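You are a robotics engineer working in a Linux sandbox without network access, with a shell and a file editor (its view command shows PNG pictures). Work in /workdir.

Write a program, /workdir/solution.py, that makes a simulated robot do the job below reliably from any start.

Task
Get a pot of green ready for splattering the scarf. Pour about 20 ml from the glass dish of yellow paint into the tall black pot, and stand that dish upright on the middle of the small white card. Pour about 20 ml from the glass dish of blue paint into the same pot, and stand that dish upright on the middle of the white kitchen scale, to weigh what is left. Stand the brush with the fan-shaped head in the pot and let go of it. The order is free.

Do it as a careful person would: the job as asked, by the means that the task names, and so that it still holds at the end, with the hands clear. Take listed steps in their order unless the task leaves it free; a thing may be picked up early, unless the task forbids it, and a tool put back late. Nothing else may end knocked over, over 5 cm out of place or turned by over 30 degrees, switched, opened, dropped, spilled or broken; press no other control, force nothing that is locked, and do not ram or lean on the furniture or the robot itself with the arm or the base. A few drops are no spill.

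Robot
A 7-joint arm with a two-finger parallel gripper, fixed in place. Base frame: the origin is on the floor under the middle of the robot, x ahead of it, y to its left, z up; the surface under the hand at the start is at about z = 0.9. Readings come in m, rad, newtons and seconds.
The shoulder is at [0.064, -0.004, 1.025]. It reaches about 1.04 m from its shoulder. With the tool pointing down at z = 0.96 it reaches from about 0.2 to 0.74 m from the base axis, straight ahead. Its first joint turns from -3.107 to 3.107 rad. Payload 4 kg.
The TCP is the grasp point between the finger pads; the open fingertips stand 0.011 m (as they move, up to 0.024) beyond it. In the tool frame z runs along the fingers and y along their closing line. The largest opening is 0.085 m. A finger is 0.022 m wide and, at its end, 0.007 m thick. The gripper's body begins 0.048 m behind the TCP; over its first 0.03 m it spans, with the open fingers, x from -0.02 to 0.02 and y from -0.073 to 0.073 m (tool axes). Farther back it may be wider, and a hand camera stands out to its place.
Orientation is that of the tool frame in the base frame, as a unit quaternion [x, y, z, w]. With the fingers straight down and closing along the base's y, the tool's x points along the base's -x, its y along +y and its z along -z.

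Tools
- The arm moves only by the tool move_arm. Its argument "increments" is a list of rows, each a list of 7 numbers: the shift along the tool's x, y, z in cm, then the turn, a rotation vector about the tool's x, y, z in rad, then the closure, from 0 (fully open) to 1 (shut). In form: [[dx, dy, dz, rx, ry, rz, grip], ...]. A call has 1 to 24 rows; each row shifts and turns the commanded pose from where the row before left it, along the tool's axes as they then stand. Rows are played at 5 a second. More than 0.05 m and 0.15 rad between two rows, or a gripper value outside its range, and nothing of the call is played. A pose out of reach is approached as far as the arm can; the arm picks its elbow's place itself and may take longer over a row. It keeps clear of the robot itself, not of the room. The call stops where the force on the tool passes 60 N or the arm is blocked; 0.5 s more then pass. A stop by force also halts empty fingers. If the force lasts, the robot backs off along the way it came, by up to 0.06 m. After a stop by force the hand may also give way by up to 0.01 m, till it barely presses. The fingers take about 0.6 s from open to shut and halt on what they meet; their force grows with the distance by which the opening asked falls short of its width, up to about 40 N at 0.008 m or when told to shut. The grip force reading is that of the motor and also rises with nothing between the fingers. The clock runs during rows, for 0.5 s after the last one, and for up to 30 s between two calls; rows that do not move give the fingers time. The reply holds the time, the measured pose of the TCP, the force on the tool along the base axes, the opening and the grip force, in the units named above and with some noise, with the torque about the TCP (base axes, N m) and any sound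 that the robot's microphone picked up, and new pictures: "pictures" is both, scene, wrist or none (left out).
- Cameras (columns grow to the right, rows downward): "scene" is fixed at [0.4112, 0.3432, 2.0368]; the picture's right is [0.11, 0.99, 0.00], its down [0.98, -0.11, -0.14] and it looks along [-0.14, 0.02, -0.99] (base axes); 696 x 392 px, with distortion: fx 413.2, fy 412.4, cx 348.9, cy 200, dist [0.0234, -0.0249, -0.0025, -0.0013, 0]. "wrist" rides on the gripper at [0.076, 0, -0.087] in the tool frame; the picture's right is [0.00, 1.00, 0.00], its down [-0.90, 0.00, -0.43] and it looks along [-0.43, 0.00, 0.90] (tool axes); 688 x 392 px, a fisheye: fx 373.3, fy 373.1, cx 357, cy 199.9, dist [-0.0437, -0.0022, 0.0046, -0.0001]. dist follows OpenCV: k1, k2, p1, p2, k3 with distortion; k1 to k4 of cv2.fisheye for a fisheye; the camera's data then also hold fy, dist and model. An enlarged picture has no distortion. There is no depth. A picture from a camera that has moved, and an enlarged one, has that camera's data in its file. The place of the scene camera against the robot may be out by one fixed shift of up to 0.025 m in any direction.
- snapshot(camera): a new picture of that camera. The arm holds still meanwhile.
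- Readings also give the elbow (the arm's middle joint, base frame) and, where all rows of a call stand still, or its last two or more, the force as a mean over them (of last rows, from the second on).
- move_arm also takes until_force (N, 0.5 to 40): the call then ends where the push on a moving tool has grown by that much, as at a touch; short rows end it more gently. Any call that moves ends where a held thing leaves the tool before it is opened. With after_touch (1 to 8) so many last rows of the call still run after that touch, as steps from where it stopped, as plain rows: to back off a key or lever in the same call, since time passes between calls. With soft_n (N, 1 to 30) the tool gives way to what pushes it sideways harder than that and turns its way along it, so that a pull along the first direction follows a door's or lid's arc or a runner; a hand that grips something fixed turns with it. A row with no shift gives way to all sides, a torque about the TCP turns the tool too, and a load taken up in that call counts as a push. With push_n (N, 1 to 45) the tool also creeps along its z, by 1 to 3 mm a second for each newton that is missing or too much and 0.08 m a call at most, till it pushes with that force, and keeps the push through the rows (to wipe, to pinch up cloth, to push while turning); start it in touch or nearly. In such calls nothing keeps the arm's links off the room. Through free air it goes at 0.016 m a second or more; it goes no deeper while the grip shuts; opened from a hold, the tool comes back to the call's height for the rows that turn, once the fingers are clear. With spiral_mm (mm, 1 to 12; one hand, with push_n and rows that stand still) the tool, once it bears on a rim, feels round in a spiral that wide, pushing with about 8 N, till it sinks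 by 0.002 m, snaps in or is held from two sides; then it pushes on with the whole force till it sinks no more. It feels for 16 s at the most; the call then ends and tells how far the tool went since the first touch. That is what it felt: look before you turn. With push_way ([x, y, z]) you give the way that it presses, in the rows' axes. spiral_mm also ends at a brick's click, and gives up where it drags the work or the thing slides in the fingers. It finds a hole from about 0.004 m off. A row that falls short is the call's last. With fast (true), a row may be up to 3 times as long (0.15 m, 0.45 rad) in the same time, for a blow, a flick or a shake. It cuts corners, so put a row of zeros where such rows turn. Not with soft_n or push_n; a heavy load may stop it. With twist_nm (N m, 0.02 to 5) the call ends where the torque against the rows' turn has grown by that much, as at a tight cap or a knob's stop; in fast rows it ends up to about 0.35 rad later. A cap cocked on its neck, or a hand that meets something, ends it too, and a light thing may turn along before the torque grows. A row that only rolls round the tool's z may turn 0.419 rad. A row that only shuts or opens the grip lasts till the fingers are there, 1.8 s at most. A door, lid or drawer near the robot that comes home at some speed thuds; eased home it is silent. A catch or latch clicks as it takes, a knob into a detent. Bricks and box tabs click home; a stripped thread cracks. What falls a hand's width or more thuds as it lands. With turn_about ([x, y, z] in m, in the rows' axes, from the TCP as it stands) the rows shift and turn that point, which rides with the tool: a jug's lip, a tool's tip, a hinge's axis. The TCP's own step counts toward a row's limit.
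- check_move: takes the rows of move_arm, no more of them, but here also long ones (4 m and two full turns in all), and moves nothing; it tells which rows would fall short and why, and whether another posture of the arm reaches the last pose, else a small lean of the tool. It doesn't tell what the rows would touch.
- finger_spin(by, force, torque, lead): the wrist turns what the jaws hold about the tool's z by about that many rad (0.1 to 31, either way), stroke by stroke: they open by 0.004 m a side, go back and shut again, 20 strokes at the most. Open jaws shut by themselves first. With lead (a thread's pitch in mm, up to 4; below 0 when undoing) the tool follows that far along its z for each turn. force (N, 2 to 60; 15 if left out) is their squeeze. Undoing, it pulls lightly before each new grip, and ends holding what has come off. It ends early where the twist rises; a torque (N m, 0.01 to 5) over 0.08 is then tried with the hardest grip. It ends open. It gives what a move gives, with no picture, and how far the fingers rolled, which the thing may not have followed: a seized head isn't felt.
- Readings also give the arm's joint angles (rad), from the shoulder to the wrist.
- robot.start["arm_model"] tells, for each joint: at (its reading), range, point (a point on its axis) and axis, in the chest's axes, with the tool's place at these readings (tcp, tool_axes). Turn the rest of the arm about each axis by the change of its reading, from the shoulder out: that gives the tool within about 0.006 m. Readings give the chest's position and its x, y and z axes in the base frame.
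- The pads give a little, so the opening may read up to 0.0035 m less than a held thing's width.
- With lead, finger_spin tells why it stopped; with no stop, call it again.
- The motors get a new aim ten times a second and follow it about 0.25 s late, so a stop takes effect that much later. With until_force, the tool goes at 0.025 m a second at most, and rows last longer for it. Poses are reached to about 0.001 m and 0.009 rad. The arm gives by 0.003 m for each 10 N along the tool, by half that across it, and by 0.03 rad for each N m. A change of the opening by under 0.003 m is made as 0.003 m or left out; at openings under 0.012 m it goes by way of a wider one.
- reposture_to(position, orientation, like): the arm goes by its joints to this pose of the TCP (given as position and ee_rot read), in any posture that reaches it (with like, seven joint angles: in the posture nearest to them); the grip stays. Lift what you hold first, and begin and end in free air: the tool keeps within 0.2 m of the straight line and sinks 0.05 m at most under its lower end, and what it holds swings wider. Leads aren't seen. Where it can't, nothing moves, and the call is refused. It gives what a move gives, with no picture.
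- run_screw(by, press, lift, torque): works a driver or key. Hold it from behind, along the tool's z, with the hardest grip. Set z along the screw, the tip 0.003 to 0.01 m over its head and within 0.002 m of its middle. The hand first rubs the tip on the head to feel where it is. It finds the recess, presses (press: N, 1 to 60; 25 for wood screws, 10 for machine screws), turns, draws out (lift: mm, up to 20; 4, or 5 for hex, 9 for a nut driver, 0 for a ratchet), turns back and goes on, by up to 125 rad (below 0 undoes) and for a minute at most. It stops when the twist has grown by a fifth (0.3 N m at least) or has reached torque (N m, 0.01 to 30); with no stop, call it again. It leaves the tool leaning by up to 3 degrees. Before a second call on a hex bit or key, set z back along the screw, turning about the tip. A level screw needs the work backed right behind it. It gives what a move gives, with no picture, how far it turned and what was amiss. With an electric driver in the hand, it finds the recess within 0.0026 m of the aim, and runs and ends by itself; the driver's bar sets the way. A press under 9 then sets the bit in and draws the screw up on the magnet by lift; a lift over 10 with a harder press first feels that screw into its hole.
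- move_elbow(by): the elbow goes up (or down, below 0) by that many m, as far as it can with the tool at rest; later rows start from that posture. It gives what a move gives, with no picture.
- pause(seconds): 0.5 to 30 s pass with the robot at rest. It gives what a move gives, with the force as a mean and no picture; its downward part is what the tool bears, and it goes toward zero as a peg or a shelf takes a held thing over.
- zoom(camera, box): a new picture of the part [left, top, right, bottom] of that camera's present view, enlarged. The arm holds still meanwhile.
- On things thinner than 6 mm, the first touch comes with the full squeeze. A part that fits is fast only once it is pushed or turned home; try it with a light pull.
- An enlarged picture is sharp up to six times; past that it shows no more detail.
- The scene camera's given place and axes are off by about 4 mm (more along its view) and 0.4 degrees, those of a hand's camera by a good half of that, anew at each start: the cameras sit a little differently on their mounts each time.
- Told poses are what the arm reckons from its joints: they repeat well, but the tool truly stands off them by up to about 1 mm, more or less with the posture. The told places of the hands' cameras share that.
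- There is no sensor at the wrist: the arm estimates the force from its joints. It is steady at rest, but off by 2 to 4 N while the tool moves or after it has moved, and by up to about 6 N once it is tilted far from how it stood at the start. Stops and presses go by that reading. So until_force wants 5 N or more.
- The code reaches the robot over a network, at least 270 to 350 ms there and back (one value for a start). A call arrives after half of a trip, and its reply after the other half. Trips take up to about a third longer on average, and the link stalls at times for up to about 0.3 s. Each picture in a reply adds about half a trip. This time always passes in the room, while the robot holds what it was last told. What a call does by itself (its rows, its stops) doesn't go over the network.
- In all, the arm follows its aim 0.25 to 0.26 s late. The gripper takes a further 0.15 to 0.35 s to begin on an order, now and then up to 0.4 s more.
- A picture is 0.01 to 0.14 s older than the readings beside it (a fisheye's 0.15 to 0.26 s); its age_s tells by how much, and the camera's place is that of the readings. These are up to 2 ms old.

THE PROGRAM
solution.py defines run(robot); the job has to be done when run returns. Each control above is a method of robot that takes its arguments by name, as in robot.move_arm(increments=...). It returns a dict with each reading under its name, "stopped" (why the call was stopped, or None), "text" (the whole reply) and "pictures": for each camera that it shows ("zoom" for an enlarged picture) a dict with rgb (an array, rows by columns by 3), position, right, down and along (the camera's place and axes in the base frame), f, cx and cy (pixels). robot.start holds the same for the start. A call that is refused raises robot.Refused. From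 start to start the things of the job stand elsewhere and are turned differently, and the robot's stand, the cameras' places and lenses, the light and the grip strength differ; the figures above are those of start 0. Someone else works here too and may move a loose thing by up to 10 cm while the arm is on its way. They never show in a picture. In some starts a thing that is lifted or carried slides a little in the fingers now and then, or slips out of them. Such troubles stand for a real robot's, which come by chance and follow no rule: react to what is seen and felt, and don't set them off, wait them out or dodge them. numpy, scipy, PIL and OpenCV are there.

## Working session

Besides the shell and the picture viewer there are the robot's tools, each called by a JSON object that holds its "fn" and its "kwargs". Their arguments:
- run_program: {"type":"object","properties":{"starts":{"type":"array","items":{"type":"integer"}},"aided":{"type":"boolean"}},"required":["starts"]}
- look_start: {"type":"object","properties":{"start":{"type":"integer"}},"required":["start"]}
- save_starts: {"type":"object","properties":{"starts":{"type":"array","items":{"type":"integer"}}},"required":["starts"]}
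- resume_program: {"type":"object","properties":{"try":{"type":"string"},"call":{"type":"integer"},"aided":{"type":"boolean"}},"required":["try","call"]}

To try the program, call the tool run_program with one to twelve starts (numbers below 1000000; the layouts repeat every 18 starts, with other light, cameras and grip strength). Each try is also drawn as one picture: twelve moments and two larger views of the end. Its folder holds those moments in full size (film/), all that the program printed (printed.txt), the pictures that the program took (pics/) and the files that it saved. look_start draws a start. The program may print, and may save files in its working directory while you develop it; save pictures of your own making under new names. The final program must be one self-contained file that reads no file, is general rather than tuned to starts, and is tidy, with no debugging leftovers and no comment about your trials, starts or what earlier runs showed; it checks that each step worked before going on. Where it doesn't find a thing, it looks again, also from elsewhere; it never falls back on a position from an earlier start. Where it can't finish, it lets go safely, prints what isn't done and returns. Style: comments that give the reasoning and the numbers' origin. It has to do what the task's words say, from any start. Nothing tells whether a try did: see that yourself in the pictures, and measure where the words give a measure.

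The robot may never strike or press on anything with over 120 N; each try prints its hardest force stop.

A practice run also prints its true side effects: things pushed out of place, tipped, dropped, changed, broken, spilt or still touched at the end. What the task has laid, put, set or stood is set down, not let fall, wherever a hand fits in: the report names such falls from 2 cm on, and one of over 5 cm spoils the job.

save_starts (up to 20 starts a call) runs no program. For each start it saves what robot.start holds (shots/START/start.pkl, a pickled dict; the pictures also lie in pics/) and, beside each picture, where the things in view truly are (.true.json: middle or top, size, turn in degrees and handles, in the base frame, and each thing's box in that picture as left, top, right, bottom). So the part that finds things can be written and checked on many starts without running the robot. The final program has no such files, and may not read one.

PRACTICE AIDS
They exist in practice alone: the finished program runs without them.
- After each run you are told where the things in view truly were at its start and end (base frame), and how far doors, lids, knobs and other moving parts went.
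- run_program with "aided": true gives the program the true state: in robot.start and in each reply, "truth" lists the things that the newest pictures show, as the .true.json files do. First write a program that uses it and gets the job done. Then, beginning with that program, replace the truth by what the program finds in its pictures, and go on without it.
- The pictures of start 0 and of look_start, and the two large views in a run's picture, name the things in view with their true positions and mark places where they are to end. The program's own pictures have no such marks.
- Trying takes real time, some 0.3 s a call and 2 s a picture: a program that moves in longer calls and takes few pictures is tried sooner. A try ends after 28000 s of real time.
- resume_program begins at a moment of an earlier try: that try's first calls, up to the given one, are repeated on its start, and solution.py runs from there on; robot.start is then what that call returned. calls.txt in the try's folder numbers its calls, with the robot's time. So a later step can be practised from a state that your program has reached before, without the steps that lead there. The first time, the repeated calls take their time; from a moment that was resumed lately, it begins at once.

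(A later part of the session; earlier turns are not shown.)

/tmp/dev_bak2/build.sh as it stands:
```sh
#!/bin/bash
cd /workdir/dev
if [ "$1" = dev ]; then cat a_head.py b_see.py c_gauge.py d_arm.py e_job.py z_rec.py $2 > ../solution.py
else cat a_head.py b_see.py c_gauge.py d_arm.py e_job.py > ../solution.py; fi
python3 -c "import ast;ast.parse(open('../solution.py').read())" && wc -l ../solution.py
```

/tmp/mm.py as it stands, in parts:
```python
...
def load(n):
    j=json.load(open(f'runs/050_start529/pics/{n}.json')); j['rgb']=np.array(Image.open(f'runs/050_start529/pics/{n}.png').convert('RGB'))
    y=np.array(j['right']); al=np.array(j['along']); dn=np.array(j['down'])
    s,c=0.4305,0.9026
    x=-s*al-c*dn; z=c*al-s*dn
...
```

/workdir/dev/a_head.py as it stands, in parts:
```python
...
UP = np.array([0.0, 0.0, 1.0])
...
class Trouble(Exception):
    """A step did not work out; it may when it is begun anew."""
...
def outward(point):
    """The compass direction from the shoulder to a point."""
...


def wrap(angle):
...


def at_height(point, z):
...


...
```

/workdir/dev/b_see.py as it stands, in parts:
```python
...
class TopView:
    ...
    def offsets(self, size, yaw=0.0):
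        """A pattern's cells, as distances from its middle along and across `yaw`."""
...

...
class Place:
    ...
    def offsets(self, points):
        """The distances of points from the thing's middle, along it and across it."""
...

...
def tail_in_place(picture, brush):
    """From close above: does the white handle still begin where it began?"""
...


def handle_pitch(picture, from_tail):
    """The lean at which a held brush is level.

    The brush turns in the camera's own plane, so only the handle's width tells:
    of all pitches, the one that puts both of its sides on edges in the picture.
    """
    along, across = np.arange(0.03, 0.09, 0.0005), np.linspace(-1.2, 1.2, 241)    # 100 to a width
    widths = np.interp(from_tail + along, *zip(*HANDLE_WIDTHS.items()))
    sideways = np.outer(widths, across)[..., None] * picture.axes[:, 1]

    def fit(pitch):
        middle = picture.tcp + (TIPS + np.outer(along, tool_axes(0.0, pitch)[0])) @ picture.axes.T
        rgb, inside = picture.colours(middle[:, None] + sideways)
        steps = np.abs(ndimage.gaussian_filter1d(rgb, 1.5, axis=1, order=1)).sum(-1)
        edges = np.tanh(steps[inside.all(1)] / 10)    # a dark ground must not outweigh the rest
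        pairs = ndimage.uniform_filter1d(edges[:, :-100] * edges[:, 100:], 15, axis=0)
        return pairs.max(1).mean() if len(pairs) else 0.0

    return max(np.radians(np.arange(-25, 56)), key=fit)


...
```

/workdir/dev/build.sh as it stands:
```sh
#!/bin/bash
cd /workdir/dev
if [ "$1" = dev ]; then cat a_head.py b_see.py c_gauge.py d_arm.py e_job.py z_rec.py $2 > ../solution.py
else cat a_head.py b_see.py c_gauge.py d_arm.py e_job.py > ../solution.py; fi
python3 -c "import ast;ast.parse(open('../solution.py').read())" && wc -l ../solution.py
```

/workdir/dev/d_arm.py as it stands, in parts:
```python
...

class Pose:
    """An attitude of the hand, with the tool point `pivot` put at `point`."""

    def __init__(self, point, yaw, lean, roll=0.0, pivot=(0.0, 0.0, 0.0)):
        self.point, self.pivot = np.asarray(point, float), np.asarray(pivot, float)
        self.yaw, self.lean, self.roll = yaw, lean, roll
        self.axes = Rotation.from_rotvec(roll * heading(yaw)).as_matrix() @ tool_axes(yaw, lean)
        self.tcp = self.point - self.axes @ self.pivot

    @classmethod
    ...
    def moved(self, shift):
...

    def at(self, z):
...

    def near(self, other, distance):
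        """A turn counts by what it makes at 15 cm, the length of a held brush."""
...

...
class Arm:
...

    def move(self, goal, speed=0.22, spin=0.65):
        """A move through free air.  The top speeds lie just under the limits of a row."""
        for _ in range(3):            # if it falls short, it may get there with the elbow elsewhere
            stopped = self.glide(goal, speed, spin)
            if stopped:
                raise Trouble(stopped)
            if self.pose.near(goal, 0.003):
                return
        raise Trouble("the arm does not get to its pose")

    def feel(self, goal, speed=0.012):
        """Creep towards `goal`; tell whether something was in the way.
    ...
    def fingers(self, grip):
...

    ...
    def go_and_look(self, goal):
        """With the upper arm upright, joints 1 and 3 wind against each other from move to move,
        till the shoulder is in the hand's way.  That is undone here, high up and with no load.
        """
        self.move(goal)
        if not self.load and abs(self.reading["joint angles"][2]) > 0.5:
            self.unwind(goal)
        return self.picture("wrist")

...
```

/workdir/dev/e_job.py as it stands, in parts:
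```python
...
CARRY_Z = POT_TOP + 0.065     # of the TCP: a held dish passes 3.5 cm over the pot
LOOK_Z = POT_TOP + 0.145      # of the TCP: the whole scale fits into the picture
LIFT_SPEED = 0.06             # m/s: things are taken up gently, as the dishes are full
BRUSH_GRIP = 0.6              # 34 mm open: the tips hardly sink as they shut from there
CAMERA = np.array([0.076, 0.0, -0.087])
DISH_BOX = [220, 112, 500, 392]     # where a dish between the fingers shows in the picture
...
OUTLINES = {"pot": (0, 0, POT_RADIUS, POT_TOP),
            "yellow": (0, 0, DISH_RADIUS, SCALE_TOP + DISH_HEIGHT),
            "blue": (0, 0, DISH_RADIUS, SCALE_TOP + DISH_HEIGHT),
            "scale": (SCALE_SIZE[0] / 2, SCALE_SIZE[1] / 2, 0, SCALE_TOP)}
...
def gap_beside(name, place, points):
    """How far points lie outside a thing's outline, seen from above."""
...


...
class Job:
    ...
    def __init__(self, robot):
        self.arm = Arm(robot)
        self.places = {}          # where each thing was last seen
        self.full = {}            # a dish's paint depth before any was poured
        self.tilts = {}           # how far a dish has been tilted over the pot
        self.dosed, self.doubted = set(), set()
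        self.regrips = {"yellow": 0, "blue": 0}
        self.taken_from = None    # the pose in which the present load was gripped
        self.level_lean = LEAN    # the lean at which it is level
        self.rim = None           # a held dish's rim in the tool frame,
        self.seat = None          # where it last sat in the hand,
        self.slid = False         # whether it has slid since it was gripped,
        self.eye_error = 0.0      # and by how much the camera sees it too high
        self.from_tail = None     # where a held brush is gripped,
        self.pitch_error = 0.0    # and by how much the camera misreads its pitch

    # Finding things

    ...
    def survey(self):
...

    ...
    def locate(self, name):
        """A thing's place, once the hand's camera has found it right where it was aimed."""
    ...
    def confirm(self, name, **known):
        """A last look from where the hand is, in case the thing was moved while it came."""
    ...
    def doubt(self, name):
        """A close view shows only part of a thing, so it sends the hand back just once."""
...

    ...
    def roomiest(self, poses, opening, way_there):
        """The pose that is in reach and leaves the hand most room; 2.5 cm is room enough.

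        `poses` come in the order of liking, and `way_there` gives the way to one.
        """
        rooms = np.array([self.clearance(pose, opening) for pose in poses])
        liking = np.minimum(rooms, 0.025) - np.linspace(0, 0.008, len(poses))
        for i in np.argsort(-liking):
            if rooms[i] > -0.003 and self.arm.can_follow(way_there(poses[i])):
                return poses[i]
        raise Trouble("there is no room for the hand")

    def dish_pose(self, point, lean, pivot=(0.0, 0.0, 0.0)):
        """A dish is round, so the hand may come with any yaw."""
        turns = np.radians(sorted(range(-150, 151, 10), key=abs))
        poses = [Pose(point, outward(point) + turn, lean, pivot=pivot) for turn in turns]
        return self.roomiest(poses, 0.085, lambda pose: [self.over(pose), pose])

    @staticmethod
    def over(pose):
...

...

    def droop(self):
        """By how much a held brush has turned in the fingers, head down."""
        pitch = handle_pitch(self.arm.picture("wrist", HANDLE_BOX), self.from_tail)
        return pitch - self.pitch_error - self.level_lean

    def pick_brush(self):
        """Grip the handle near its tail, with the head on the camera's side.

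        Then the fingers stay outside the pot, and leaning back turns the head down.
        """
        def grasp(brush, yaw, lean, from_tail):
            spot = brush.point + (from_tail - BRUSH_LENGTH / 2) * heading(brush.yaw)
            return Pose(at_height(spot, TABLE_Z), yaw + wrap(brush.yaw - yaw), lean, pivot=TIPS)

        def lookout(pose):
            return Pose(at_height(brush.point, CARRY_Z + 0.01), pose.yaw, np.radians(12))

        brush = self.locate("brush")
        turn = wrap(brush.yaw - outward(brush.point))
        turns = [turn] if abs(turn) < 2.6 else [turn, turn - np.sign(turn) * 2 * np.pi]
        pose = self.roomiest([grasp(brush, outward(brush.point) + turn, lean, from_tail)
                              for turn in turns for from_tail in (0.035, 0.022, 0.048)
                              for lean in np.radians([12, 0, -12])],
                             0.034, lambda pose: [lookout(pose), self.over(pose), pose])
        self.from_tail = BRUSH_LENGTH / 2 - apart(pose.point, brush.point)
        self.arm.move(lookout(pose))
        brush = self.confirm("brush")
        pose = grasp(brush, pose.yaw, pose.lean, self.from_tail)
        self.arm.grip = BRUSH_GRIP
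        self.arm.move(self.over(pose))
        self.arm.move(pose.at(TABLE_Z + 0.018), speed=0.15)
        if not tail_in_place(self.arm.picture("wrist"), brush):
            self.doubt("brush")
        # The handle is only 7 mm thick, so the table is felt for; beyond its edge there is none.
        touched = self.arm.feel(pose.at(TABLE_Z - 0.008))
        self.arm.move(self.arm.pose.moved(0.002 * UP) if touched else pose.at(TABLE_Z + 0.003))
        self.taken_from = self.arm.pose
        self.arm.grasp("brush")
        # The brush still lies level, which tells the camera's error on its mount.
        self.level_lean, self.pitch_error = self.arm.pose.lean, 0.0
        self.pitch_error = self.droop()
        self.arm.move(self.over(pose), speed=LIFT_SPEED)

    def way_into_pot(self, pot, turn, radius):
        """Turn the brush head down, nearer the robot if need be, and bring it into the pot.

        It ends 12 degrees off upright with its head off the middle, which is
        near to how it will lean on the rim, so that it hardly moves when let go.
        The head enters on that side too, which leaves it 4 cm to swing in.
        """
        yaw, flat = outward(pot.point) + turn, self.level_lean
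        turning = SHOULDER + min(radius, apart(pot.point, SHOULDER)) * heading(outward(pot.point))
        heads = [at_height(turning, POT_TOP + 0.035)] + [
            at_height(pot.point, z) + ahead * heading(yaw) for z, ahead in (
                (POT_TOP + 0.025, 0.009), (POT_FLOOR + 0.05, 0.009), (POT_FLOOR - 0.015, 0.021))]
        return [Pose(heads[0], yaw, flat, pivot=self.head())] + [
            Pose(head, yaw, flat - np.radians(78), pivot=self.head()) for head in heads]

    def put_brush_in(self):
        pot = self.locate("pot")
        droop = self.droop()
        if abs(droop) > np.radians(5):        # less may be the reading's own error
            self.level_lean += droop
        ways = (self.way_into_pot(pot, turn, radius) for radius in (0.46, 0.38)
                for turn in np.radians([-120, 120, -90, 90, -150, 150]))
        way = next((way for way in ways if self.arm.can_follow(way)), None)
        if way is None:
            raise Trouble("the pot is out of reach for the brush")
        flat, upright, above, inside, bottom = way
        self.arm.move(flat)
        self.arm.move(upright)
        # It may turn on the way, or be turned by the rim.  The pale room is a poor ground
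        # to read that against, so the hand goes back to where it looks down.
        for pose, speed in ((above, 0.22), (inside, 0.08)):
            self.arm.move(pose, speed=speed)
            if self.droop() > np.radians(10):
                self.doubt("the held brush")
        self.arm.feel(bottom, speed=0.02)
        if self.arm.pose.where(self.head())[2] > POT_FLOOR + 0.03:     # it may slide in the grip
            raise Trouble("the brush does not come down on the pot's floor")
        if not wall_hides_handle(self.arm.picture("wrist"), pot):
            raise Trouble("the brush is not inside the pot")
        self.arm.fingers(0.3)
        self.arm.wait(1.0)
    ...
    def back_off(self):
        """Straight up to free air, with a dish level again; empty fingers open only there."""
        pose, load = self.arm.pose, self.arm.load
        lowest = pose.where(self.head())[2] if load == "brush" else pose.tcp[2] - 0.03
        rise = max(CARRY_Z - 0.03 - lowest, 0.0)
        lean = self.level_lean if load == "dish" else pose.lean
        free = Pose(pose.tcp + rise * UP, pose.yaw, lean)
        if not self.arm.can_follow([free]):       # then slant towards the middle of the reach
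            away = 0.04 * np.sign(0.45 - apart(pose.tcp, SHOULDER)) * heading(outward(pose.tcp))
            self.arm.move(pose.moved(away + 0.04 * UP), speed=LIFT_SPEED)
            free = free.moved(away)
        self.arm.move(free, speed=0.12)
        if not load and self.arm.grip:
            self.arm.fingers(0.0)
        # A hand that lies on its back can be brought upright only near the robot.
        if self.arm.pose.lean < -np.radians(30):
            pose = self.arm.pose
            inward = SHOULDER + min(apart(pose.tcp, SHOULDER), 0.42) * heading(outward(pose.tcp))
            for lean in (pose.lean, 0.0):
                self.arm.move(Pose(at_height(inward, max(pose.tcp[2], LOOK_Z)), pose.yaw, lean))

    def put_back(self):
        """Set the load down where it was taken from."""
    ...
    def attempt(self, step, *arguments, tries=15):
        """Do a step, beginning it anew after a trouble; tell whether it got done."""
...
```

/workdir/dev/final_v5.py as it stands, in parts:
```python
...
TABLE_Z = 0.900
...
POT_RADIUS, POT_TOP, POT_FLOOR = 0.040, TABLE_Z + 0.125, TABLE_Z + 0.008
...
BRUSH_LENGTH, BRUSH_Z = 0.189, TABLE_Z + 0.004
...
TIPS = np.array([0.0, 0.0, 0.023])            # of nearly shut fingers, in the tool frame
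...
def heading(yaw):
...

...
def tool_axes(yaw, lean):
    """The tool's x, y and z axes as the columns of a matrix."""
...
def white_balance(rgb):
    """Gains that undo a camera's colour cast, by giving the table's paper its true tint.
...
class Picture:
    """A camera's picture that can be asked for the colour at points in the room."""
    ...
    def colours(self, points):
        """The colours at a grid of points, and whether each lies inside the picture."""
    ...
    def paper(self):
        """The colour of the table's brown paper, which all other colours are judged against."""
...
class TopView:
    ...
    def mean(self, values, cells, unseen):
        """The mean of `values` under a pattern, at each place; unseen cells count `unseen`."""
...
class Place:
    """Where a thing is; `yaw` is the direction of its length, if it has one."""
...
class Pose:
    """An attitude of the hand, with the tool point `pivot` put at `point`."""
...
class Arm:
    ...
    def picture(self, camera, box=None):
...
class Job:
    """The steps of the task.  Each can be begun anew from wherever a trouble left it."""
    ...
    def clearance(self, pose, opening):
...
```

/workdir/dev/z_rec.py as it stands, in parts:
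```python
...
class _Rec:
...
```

View /workdir/m.png

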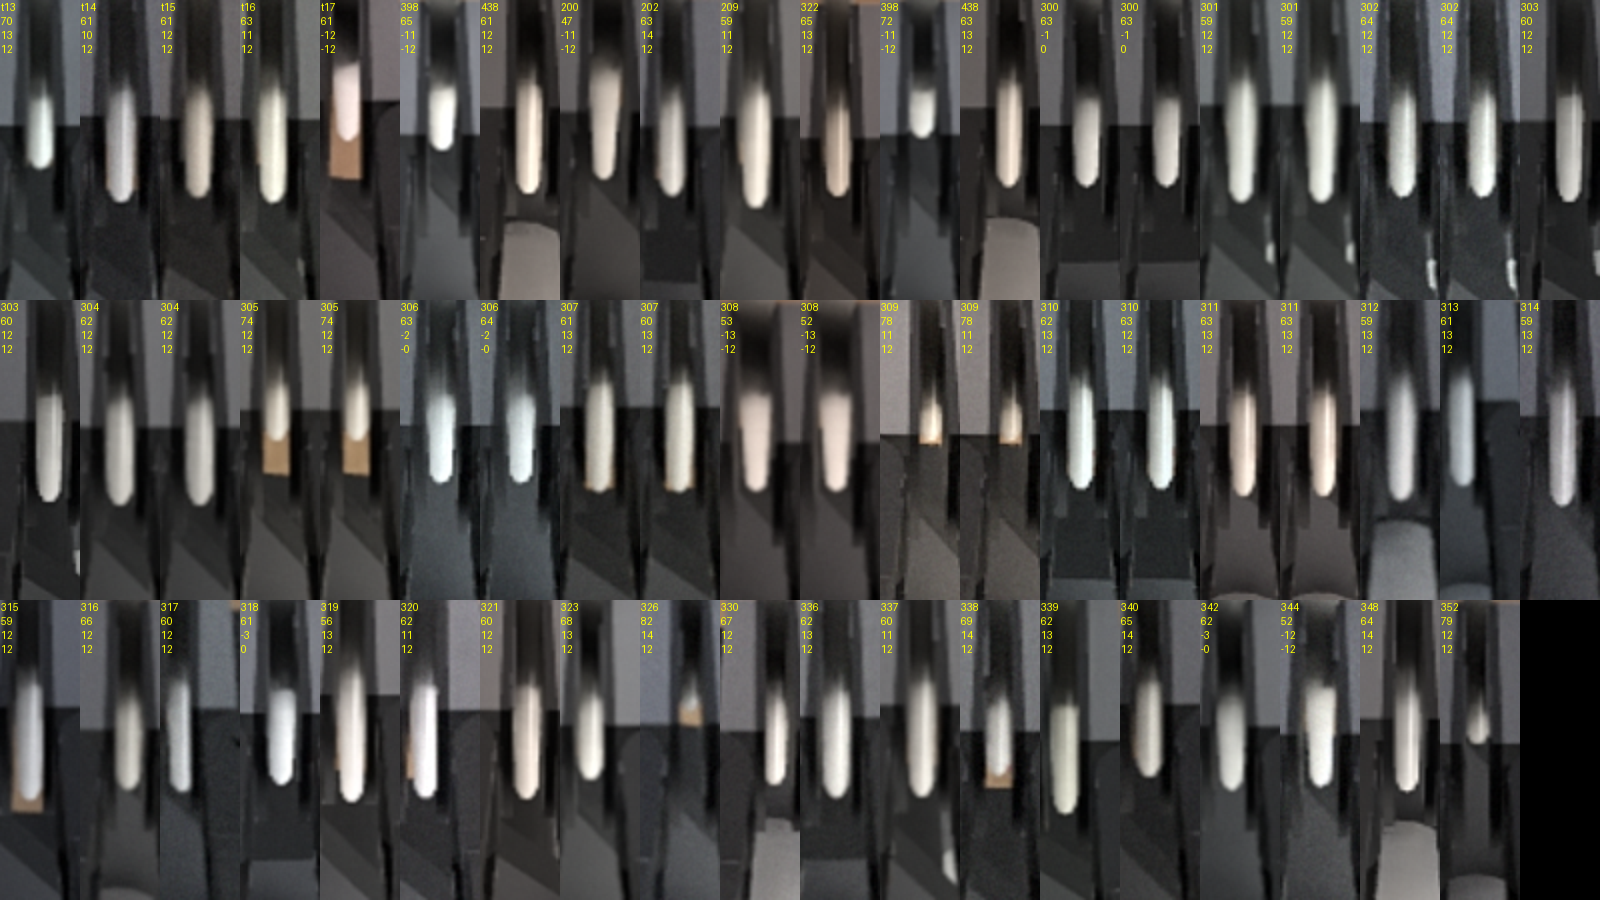

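View /workdir/m2.png

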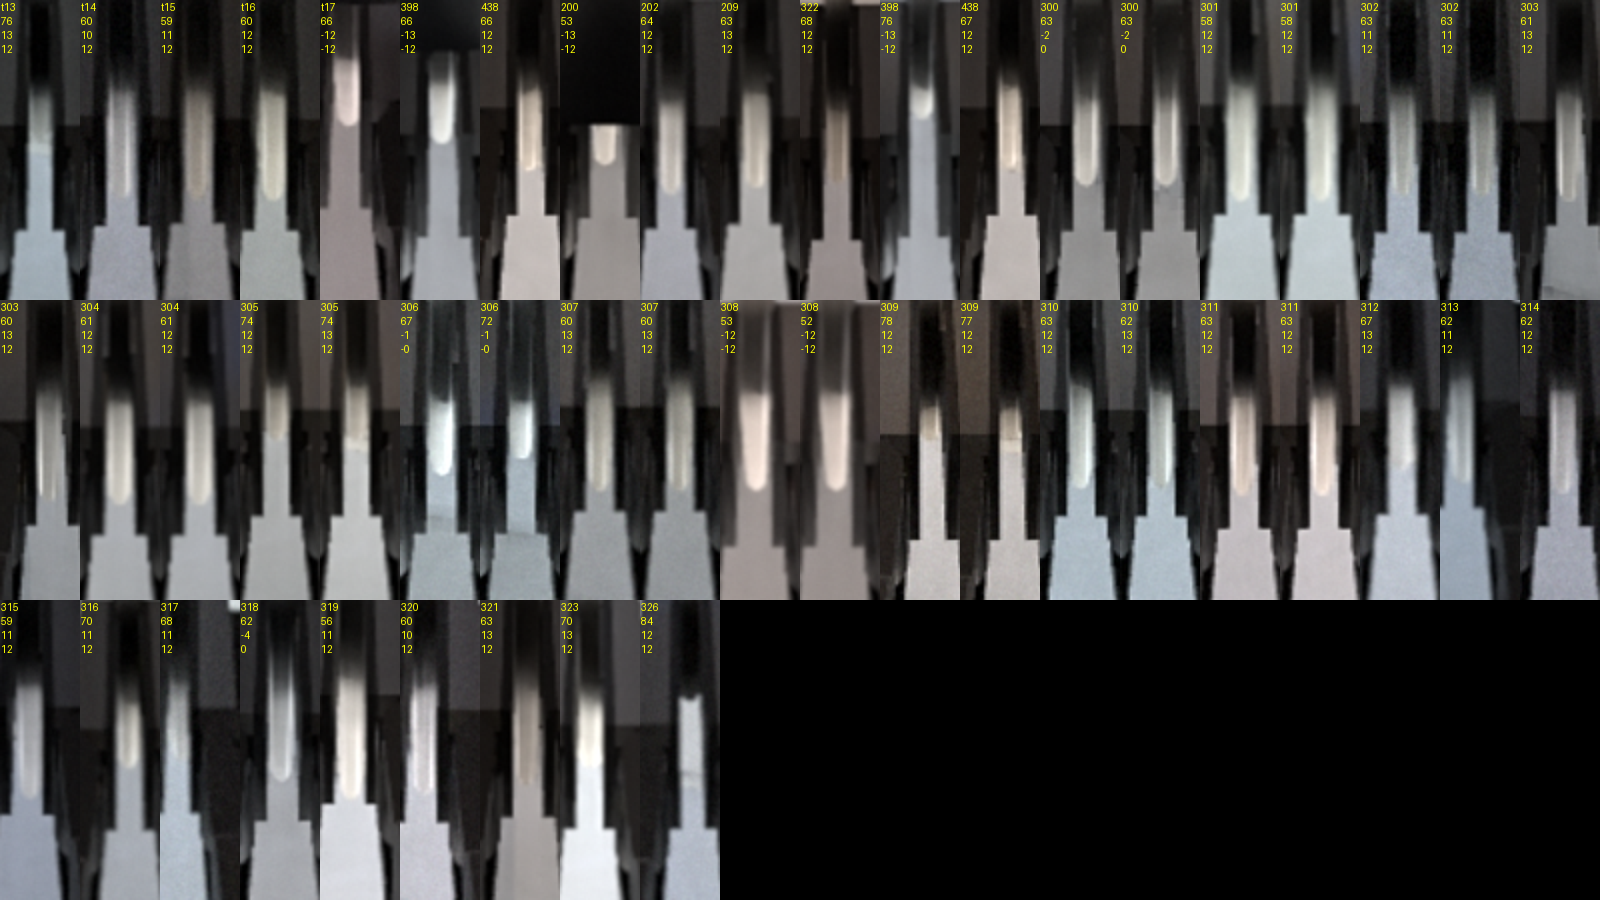

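```bash
cd /workdir; cat > dev/q28.py <<'E'
import sys,glob,json,pickle,numpy as np
sys.dont_write_bytecode=True
exec(open('/workdir/dev/final_v5.py').read())
def held_tail(picture, pitch):
    back, across = np.arange(0.010, 0.060, 0.0005), np.arange(-0.003, 0.0031, 0.0005)
    line = picture.tcp + (TIPS - np.outer(back, tool_axes(0.0, pitch)[0])) @ picture.axes.T
    blue = picture.colours(line[:, None] + np.outer(across, picture.axes[:, 1]))[0][..., 2].max(1)
    return back, blue / picture.paper()[2]
for o in pickle.load(open('/workdir/dev/q27.pkl','rb')):
    if o['lean']<0: continue
    p=Picture(o['pic'],o['rd'],True,white_balance(o['start']))
    back,b=held_tail(p,o['g']['lean'])
    c=o['centre']-TIPS; g=o['g']['centre']-TIPS
    step=ndimage.gaussian_filter1d(b,1.5,order=1); i=step.argmin()
    white=b>1.3
    first=np.argmax(white); end=first+np.argmin(white[first:])
    print(o['run'][-3:],'grasp %.0f now %.0f'%(94.5-1000*np.hypot(g[0],g[2]),94.5-1000*np.hypot(c[0],c[2])),'| step at %.1f run %.1f..%.1f'%(back[i]*1000,back[first]*1000,back[end]*1000),'top %.2f after %.2f'%(b[:i+1].max(),b[min(i+6,len(b)-1)]))
E
python3 dev/q28.py
cat > dev/q29.py <<'E'
import sys,numpy as np
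sys.dont_write_bytecode=True
exec(open('/workdir/dev/final_v5.py').read())
class J: places={'pot':Place(np.array([0.4,0.3,POT_TOP]))}; clearance=Job.clearance
j=J(); rng=np.random.default_rng(0)
sets={'old':[(t,l) for t in (.035,.022,.048) for l in (12,0,-12)],
      'new':[(t,l) for t in (.042,.030,.050,.022) for l in (12,0,-12)],
      'new24':[(t,l) for t in (.042,.030,.050,.022) for l in (12,0,-12,24)],
      'new24-24':[(t,l) for t in (.042,.030,.050,.022) for l in (12,0,-12,24,-24)],
      'new30':[(t,l) for t in (.042,.030,.050,.022) for l in (12,0,-12,24,32)],
      'any':[(t,l) for t in (.042,.030,.050,.022,0.07,0.09,0.11,0.13) for l in (12,0,-12,24,-24)]}
res={k:[] for k in sets}; info=[]
while len(info)<600:
    c=np.array([0.4,0.3,TABLE_Z])+np.r_[rng.uniform(-.15,.15,2),0]; yaw=rng.uniform(-np.pi,np.pi)
    s=np.linspace(0,BRUSH_LENGTH,40); pts=c+np.outer(s-BRUSH_LENGTH/2,heading(yaw)); d=np.hypot(pts[:,0]-.4,pts[:,1]-.3)
    if not 0.044<d.min()<0.09: continue
    info.append((d.min()-0.04,s[d.argmin()]))
    for k,v in sets.items():
        res[k].append(max(j.clearance(Pose(c+(t-BRUSH_LENGTH/2)*heading(yaw),yaw,np.radians(l),pivot=TIPS),0.034) for t,l in v)>-0.003)
info=np.array(info)
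for k in sets:
    r=np.array(res[k]); print(k,'all %.2f'%r.mean(),' nearest to tail third %.2f middle %.2f head %.2f'%tuple(r[(info[:,1]>=a)&(info[:,1]<b)].mean() for a,b in ((0,.063),(.063,.126),(.126,.2))),' gap<2cm %.2f'%r[info[:,0]<0.02].mean())
E
python3 dev/q29.py
```

```text
t13 grasp 31 now 25 | step at 29.0 run 13.5..29.0 top 2.27 after 0.41
t14 grasp 35 now 33 | step at 38.0 run 12.5..38.5 top 2.32 after 0.48
t15 grasp 32 now 34 | step at 34.5 run 11.5..35.0 top 2.33 after 0.46
t16 grasp 35 now 32 | step at 37.5 run 12.0..38.0 top 2.39 after 0.45
t17 grasp 33 now 33 | step at 30.5 run 10.0..31.0 top 2.34 after 1.04
398 grasp 29 now 29 | step at 37.0 run 16.0..37.5 top 2.12 after 0.48
438 grasp 35 now 33 | step at 34.0 run 10.0..34.0 top 2.45 after 0.70
200 grasp 46 now 47 | step at 46.5 run 10.0..47.0 top 2.64 after 0.70
202 grasp 31 now 31 | step at 36.0 run 14.0..36.0 top 2.41 after 0.37
209 grasp 34 now 35 | step at 39.0 run 12.5..39.5 top 2.31 after 0.50
322 grasp 30 now 29 | step at 35.5 run 15.0..36.0 top 2.43 after 0.44
398 grasp 30 now 22 | step at 33.0 run 17.5..33.0 top 2.29 after 0.52
438 grasp 35 now 31 | step at 32.0 run 10.0..32.5 top 2.43 after 0.61
300 grasp 31 now 32 | step at 38.5 run 15.0..39.0 top 2.60 after 0.42
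300 grasp 31 now 32 | step at 38.5 run 15.0..39.0 top 2.60 after 0.39
301 grasp 35 now 36 | step at 37.0 run 10.0..37.5 top 2.26 after 0.61
301 grasp 35 now 36 | step at 37.0 run 10.0..37.5 top 2.26 after 0.60
302 grasp 31 now 31 | step at 35.0 run 12.0..35.0 top 2.27 after 0.51
302 grasp 31 now 31 | step at 34.5 run 12.0..35.0 top 2.22 after 0.49
303 grasp 34 now 34 | step at 36.0 run 12.0..36.5 top 2.41 after 0.42
303 grasp 34 now 34 | step at 36.0 run 12.0..36.5 top 2.42 after 0.44
304 grasp 33 now 33 | step at 39.0 run 14.5..39.0 top 2.29 after 0.51
304 grasp 33 now 33 | step at 39.0 run 14.5..39.0 top 2.29 after 0.50
305 grasp 21 now 21 | step at 23.0 run 11.0..23.5 top 2.27 after 1.07
305 grasp 21 now 21 | step at 23.0 run 11.0..23.5 top 2.26 after 1.07
306 grasp 32 now 31 | step at 38.5 run 14.0..39.0 top 2.32 after 0.81
306 grasp 32 now 31 | step at 38.5 run 14.5..39.0 top 2.43 after 0.79
307 grasp 34 now 34 | step at 33.5 run 10.0..33.5 top 2.27 after 0.46
307 grasp 34 now 34 | step at 33.5 run 10.0..33.5 top 2.28 after 0.43
308 grasp 42 now 42 | step at 56.0 run 19.5..56.5 top 2.51 after 0.53
308 grasp 42 now 42 | step at 56.0 run 19.5..56.5 top 2.48 after 0.53
309 grasp 16 now 16 | step at 22.5 run 15.5..22.5 top 1.76 after 0.53
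309 grasp 16 now 16 | step at 22.5 run 10.0..11.0 top 1.75 after 0.53
310 grasp 32 now 32 | step at 32.5 run 10.0..32.5 top 2.32 after 0.56
310 grasp 32 now 32 | step at 32.5 run 10.0..33.0 top 2.38 after 0.59
311 grasp 32 now 32 | step at 36.0 run 13.5..36.5 top 2.41 after 0.82
311 grasp 32 now 32 | step at 36.0 run 13.5..36.5 top 2.35 after 0.83
312 grasp 36 now 35 | step at 35.5 run 10.0..35.5 top 2.25 after 0.51
313 grasp 32 now 33 | step at 31.5 run 10.0..32.0 top 2.29 after 0.76
314 grasp 35 now 35 | step at 38.5 run 11.5..39.0 top 2.46 after 0.74
315 grasp 35 now 35 | step at 36.0 run 10.0..37.0 top 2.42 after 0.92
316 grasp 28 now 28 | step at 33.0 run 14.0..33.5 top 2.28 after 0.82
317 grasp 34 now 34 | step at 34.0 run 10.0..34.5 top 2.26 after 0.53
318 grasp 34 now 34 | step at 38.5 run 13.0..38.5 top 2.30 after 0.42
319 grasp 38 now 38 | step at 37.0 run 10.0..37.0 top 2.39 after 0.46
320 grasp 34 now 33 | step at 35.5 run 10.0..36.0 top 2.04 after 0.42
321 grasp 35 now 34 | step at 35.5 run 10.5..36.0 top 2.44 after 0.57
323 grasp 32 now 26 | step at 30.0 run 12.0..30.5 top 2.27 after 0.48
326 grasp 17 now 13 | step at 18.0 run 12.0..15.0 top 1.64 after 0.49
330 grasp 31 now 28 | step at 32.0 run 15.0..32.0 top 2.06 after 0.55
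336 grasp 32 now 33 | step at 36.0 run 12.0..36.5 top 2.34 after 0.41
337 grasp 34 now 35 | step at 35.0 run 10.0..35.5 top 2.42 after 0.61
338 grasp 34 now 26 | step at 29.5 run 13.0..30.0 top 2.29 after 0.91
339 grasp 33 now 33 | step at 39.0 run 14.0..39.5 top 2.42 after 0.43
340 grasp 34 now 30 | step at 31.5 run 11.0..32.0 top 2.49 after 0.43
342 grasp 33 now 32 | step at 39.5 run 16.0..40.0 top 2.25 after 0.73
344 grasp 43 now 43 | step at 52.5 run 16.0..53.0 top 2.40 after 0.58
348 grasp 34 now 31 | step at 33.0 run 10.0..33.5 top 2.62 after 0.62
352 grasp 15 now 16 | step at 23.0 run 16.0..23.5 top 2.29 after 0.77
old all 0.78  nearest to tail third 0.66 middle 0.55 head 1.00  gap<2cm 0.64
new all 0.78  nearest to tail third 0.66 middle 0.54 head 1.00  gap<2cm 0.64
new24 all 0.86  nearest to tail third 0.71 middle 0.89 head 1.00  gap<2cm 0.75
new24-24 all 0.91  nearest to tail third 0.83 middle 0.89 head 1.00  gap<2cm 0.80
new30 all 0.91  nearest to tail third 0.78 middle 1.00 head 1.00  gap<2cm 0.81
any all 1.00  nearest to tail third 1.00 middle 1.00 head 1.00  gap<2cm 1.00
```

```bash
cd /workdir; python3 - <<'E'
import re
s=open('dev/q29.py').read()
a=s.index("sets={"); b=s.index("res={")
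s=s[:a]+'''good=[(t,l) for t in (.042,.030,.022) for l in (12,0,-12)]
good2=[(t,l) for t in (.042,.030) for l in (12,0,-12)]
sets={'good':good,'good2':good2,
 'f12':good+[(t,l) for t in (.07,.10,.13) for l in (12,0,-12)],
 'f12b':good+[(t,l) for t in (.07,.10,.125,.145) for l in (12,0,-12)],
 'f24':good+[(t,l) for t in (.07,.10,.125,.145) for l in (12,-12,-24)],
 'f24b':good2+[(t,l) for t in (.07,.10,.125,.145) for l in (12,0,-12,-24)],
 'f24c':good+[(t,l) for t in (.06,.09,.12,.145) for l in (12,-12,24,-24)],
}
'''+s[b:]
open('dev/q29.py','w').write(s)
E
python3 dev/q29.py; grep -n "def find_brush" -B22 -A50 dev/b_see.py | cut -d- -f2- | cut -c1-110; grep -n "^class Place" -A22 dev/b_see.py
```

```text
good all 0.75  nearest to tail third 0.59 middle 0.54 head 1.00  gap<2cm 0.62
good2 all 0.73  nearest to tail third 0.57 middle 0.49 head 1.00  gap<2cm 0.61
f12 all 0.96  nearest to tail third 1.00 middle 0.78 head 1.00  gap<2cm 0.92
f12b all 0.99  nearest to tail third 1.00 middle 0.93 head 1.00  gap<2cm 0.97
f24 all 0.99  nearest to tail third 1.00 middle 0.97 head 1.00  gap<2cm 0.99
f24b all 0.99  nearest to tail third 1.00 middle 0.96 head 1.00  gap<2cm 0.98
f24c all 1.00  nearest to tail third 1.00 middle 0.98 head 1.00  gap<2cm 0.99
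    scale = find_white_rectangle(view, SCALE_SIZE)
    if scale is None:
        return None
    along, across = scale.offsets(view.points)
    marked = {}
    for side in (1, -1):
        end = (np.abs(side * along - 0.085) < 0.015) & (np.abs(across) < 0.068)
        if view.seen[end].mean() > 0.9:
            red = view.rgb[end][:, 0]
            marked[side] = np.mean(red < 0.85 * np.percentile(red, 70))
    # Display and button cover a third of their end, the maker's name a twentieth of the other.
    if len(marked) == 2:
        display = max(marked, key=marked.get)
    elif marked:
        (side, share), = marked.items()
        display = side if share > 0.18 else -side
    else:
        display = -np.sign(np.cos(scale.yaw - outward(scale.point)))   # facing its user
    scale.yaw += np.pi * (display > 0)
    return scale


256:def find_brush(picture):
    """The brush's middle; `yaw` points from its tail to its head."""
    view = TopView(picture, BRUSH_Z)
    # The handle is a thin ridge in the blue channel, which the brown paper is poor in.
    blue = np.log(view.rgb[..., 2] + 8)
    ridge = ramp(blue - cv2.morphologyEx(blue, cv2.MORPH_OPEN, np.ones((7, 7))), 0.1, 0.45)
    found = []
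    for yaw in np.radians(np.arange(0, 180, 4)):
        along, across = view.offsets(0.075, yaw)
        beside = view.mean(np.maximum(view.white, ridge),
                           (np.abs(along) < 0.07) & (np.abs(np.abs(across) - 0.012) < 0.004), 0.35)
        score, point = view.peak(view.mean(ridge, (np.abs(along) < 0.07) & (np.abs(across) < 0.002),
                                           0.3) - beside)
        found.append(Place(point, yaw, score))
    brush = max(found, key=lambda place: place.score)
    return trace_brush(picture, brush) if brush.score > 0.45 else None


def trace_brush(picture, brush):
    """Lay the line exactly on the handle, then tell the head from the tail."""
    along, across = np.arange(-0.15, 0.15, 0.001), np.arange(-0.016, 0.0161, 0.0005)
    middle = np.abs(across) < 0.008
    for _ in range(3):
        points = brush.strip(along, across)
        rgb, inside = picture.colours(points)
        seen = inside & ~picture.hidden(points)
        blue = np.log(rgb[..., 2] + 8)
        ground = np.maximum(blue[:, :8].mean(1), blue[:, -8:].mean(1))
        handle = ramp(blue - ground[:, None], 0.15, 0.45) * seen * middle
        weight = handle.sum(1) * (np.abs(along) < 0.06)
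        if np.count_nonzero(weight) < 30:
            return None
        slope, shift = np.polyfit(along, handle @ across / (handle.sum(1) + 1e-6), 1, w=weight)
        brush = Place(brush.point + shift * heading(brush.yaw + np.pi / 2),
                      brush.yaw + np.arctan(slope))
    white = handle.max(1)
    # Bristles are yellower than paper or floor by 0.06 to 0.13 of the paint's index.
    yellow = paint_index(rgb, "yellow") - np.median(paint_index(rgb, "yellow")[seen])
    bristles = ramp((yellow * seen)[:, np.abs(across) < 0.01].mean(1), 0.02, 0.08)

    def between(values, way, tail, near, far):
        from_tail = (along - tail) * way
        return values[(from_tail >= near) & (from_tail < far)].mean()

    # From the tail: nothing before it, 14 cm of white, a metal ferrule, 2 cm of tan bristles.
    fit, way, tail = max(
        (between(white, way, tail, 0, 0.14) + between(white, way, tail, 0, 0.01) / 2
         - between(white, way, tail, -0.01, 0) / 2 - between(white, way, tail, 0.172, 0.187) / 2
         + between(bristles, way, tail, 0.172, 0.187), way, tail)
        for way in (1, -1) for tail in -way * np.arange(0.04, 0.125, 0.001))
    # The scene camera is too far off to show bristles; it only says where to look.
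176:class Place:
177-    """Where a thing is; `yaw` is the direction of its length, if it has one."""
178-
179-    def __init__(self, point, yaw=0.0, score=0.0):
180-        self.point, self.yaw, self.score = np.asarray(point, float), yaw, score
181-
182-    def offsets(self, points):
183-        """The distances of points from the thing's middle, along it and across it."""
184-        return [(points - self.point) @ heading(self.yaw + turn) for turn in (0.0, np.pi / 2)]
185-
186-    def strip(self, along, across):
187-        """The grid of points at these distances."""
188-        return (self.point + along[:, None, None] * heading(self.yaw)
189-                + across[None, :, None] * heading(self.yaw + np.pi / 2))
190-
191-
192-def find_dish(picture, colour, floor=TABLE_Z):
193-    """A disc of paint as wide as a dish's bore, about 2 cm above what the dish stands on."""
194-    view = TopView(picture, floor + 0.02)
195-    radius = np.hypot(*view.offsets(0.055))
196-    paint = ramp(paint_index(view.rgb, colour), 0.35, 0.6) * (view.bright.max(-1) > 0.7)
197-    score, point = view.peak(view.contrast(paint, radius < 0.030, np.abs(radius - 0.048) < 0.005))
198-    return Place(point, score=score) if score > 0.6 else None
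```

```bash
cd /workdir; python3 - <<'E'
def sub(f, a, b):
    s = open(f).read(); assert s.count(a) == 1, (f, a, s.count(a)); open(f, 'w').write(s.replace(a, b))

sub('dev/b_see.py', '''def handle_pitch(picture, from_tail):
''', '''def tail_length(picture, pitch):
    """How far a held brush's tail stands out behind the middle of the fingers.

    It is twice as blue as the paper, and the robot's stand is darker still.
    """
    back, across = np.arange(0.010, 0.065, 0.0005), np.linspace(-0.003, 0.003, 13)
    middle = picture.tcp + (TIPS - np.outer(back, tool_axes(0.0, pitch)[0])) @ picture.axes.T
    blue = picture.colours(middle[:, None] + np.outer(across, picture.axes[:, 1]))[0][..., 2].max(1)
    if blue.max() < 1.3 * picture.paper()[2]:         # all of it lies in the pads' shade
        return back[0]
    return back[ndimage.gaussian_filter1d(blue, 1.5, order=1).argmin()]


def handle_pitch(picture, from_tail):
''')

sub('dev/d_arm.py', '''    def move(self, goal, speed=0.22, spin=0.65):
        """A move through free air.  The top speeds lie just under the limits of a row."""
''', '''    def move(self, goal, speed=0.22, spin=0.65, slack=0.003):
        """A move through free air.  The top speeds lie just under the limits of a row."""
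''')
sub('dev/d_arm.py', "            if self.pose.near(goal, 0.003):\n", "            if self.pose.near(goal, slack):\n")
sub('dev/d_arm.py', '''        self.move(goal)
        if not self.load and abs''', '''        self.move(goal, slack=LOOSELY)
        if not self.load and abs''')
sub('dev/d_arm.py', '''class Pose:
''', '''LOOSELY = 0.015               # near enough for a pose that is only passed or looked from


class Pose:
''')

f = 'dev/e_job.py'
sub(f, '''CAMERA = np.array''', '''TAIL_GRIP = (0.017, 0.05)     # from the tail: clear of its end, and 2 cm over the pot's rim
CAMERA = np.array''')
sub(f, '''        self.from_tail = None     # where a held brush is gripped,
        self.pitch_error = 0.0    # and by how much the camera misreads its pitch
''', '''        self.from_tail = None     # where a held brush is gripped,
        self.tail_error = 0.0     # by how much the camera misreads that,
        self.pitch_error = 0.0    # and its pitch
''')
sub(f, '''        """The pose that is in reach and leaves the hand most room; 2.5 cm is room enough.
''', '''        """The pose in reach that leaves the hand most room, if any does; 2.5 cm is room enough.
''')
sub(f, '''                return poses[i]
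        raise Trouble("there is no room for the hand")
''', '''                return poses[i]
        return None
''')
sub(f, '''        return self.roomiest(poses, 0.085, lambda pose: [self.over(pose), pose])
''', '''        pose = self.roomiest(poses, 0.085, lambda pose: [self.over(pose), pose])
        if pose is None:
            raise Trouble("there is no room for the hand round the dish")
        return pose
''')
s = open(f).read()
a = s.index("    def pick_brush(self):"); b = s.index("    def way_into_pot(")
s = s[:a] + '''    def pick_brush(self):
        """Grip the handle near its tail, with the head on the camera's side.

        Then the fingers stay outside the pot, and leaning back turns the head down.
        Where the tail cannot be got at, any part will do to move the brush clear first.
        """
        def grasp(brush, yaw, lean, from_tail):
            spot = brush.point + (from_tail - BRUSH_LENGTH / 2) * heading(brush.yaw)
            return Pose(at_height(spot, TABLE_Z), yaw + wrap(brush.yaw - yaw), lean, pivot=TIPS)

        def lookout(pose):
            return Pose(at_height(brush.point, CARRY_Z + 0.01), pose.yaw, np.radians(12))

        brush = self.locate("brush")
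        turn = wrap(brush.yaw - outward(brush.point))
        turns = [turn] if abs(turn) < 2.6 else [turn, turn - np.sign(turn) * 2 * np.pi]
        for spots in ((0.042, 0.032, 0.024), (0.07, 0.10, 0.125, 0.145)):
            pose = self.roomiest([grasp(brush, outward(brush.point) + turn, lean, from_tail)
                                  for turn in turns for from_tail in spots
                                  for lean in np.radians([12, 0, -12])],
                                 0.034, lambda pose: [lookout(pose), self.over(pose), pose])
            if pose:
                break
        else:
            raise Trouble("there is no room for the hand round the brush")
        self.from_tail = BRUSH_LENGTH / 2 + brush.offsets(pose.point)[0]
        by_tail = self.from_tail < TAIL_GRIP[1]
        self.arm.move(lookout(pose), slack=LOOSELY)
        brush = self.confirm("brush")
        pose = grasp(brush, pose.yaw, pose.lean, self.from_tail)
        self.arm.grip = BRUSH_GRIP
        self.arm.move(self.over(pose))
        self.arm.move(pose.at(TABLE_Z + 0.018), speed=0.15)
        if by_tail and not tail_in_place(self.arm.picture("wrist"), brush):
            self.doubt("brush")
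        # The handle is only 7 mm thick, so the table is felt for; beyond its edge there is none.
        touched = self.arm.feel(pose.at(TABLE_Z - 0.008))
        self.arm.move(self.arm.pose.moved(0.002 * UP) if touched else pose.at(TABLE_Z + 0.003))
        self.taken_from, self.level_lean = self.arm.pose, self.arm.pose.lean
        self.arm.grasp("brush")
        if by_tail:       # the brush still lies as it did, which tells the camera's errors
            self.tail_error = self.pitch_error = 0.0
            self.tail_error, self.pitch_error = -self.slide(), self.droop()
        else:
            tail = grasp(brush, pose.yaw, pose.lean, 0.03).point
            self.taken_from = self.taken_from.moved(0.04 * self.way_clear(tail))
        self.arm.move(self.over(pose), speed=LIFT_SPEED)

    def way_clear(self, point):
        """The direction away from the thing that stands nearest to a point."""
        nearest = min((name for name in OUTLINES if name in self.places),
                      key=lambda name: gap_beside(name, self.places[name], point))
        return heading(np.arctan2(*(point - self.places[nearest].point)[1::-1]))

    def check_brush(self):
        """Allow for how the brush has moved in the fingers, or lay it down for a better grip.

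        The slide comes first: the handle tapers, so a centimetre of it looks like 7 degrees.
        """
        if self.from_tail < TAIL_GRIP[1]:
            self.from_tail -= max(self.slide(), 0.0)
        if not TAIL_GRIP[0] < self.from_tail < TAIL_GRIP[1]:
            self.put_back()
            raise Trouble("the brush needs a better grip")
        droop = self.droop()
        if abs(droop) > np.radians(5):        # less may be the reading's own error
            self.level_lean += droop

''' + s[b:]
open(f, 'w').write(s)
sub(f, '''    def droop(self):
''', '''    def slide(self):
        """By how much a held brush has slid out of the fingers, head first."""
        tail = tail_length(self.arm.picture("wrist"), self.level_lean)
        return self.from_tail - (tail - self.tail_error)

    def droop(self):
''')
sub(f, '''        droop = self.droop()
        if abs(droop) > np.radians(5):        # less may be the reading's own error
            self.level_lean += droop
        ways = (''', '''        self.check_brush()
        ways = (''')
sub(f, '''        self.arm.move(flat)
        self.arm.move(upright)
''', '''        self.arm.move(flat, slack=LOOSELY)
        self.arm.move(upright, slack=LOOSELY)
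''')
sub(f, "if self.droop() > np.radians(10):", "if self.droop() > np.radians(12):")
sub(f, '''        self.arm.move(free, speed=0.12)
''', '''        self.arm.move(free, speed=0.12, slack=LOOSELY)
''')
sub(f, '''                self.arm.move(Pose(at_height(inward, max(pose.tcp[2], LOOK_Z)), pose.yaw, lean))
''', '''                self.arm.move(Pose(at_height(inward, max(pose.tcp[2], LOOK_Z)), pose.yaw, lean),
                              slack=LOOSELY)
''')
E
cat > dev/z_x13.py <<'E'

_droop = Job.droop
def _d(self):
    d = _droop(self)
    T = [t for t in self.arm.robot.log[-1]['rep'].get('truth') or [] if t['name'] == 'fan brush']
    true = tail = np.nan
    if T:
        c = (np.array(T[0]['centre']) - self.arm.pose.tcp) @ self.arm.pose.axes - TIPS
        true, tail = np.degrees(np.arctan2(c[2], c[0])), 94.5 - 1000 * np.hypot(c[0], c[2])
    print('  %s lean %.0f level %.0f droop %.1f true pitch %.1f | from_tail %.0f true %.0f err %.0f' % (traceback.extract_stack()[-2].name, np.degrees(self.arm.pose.lean), np.degrees(self.level_lean), np.degrees(d), true, self.from_tail * 1000, tail, self.tail_error * 1000))
    return d
Job.droop = _d
_room = Job.roomiest
def _r(self, poses, opening, way):
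    p = _room(self, poses, opening, way)
    print('  room', p and round(self.clearance(p, opening) * 1000), 'index', p and poses.index(p))
    return p
Job.roomiest = _r
def run(robot):
    r = _Rec(robot)
    try:
        job = Job(r); job.survey(); job.attempt(job.stand_brush, tries=8)
    finally: pickle.dump(r.log, open('log.pkl', 'wb'))
E
dev/build.sh dev z_x13.py; awk 'length>100{print FILENAME": "FNR}' dev/[a-e]_*.py
```

```text
1355 ../solution.py
```

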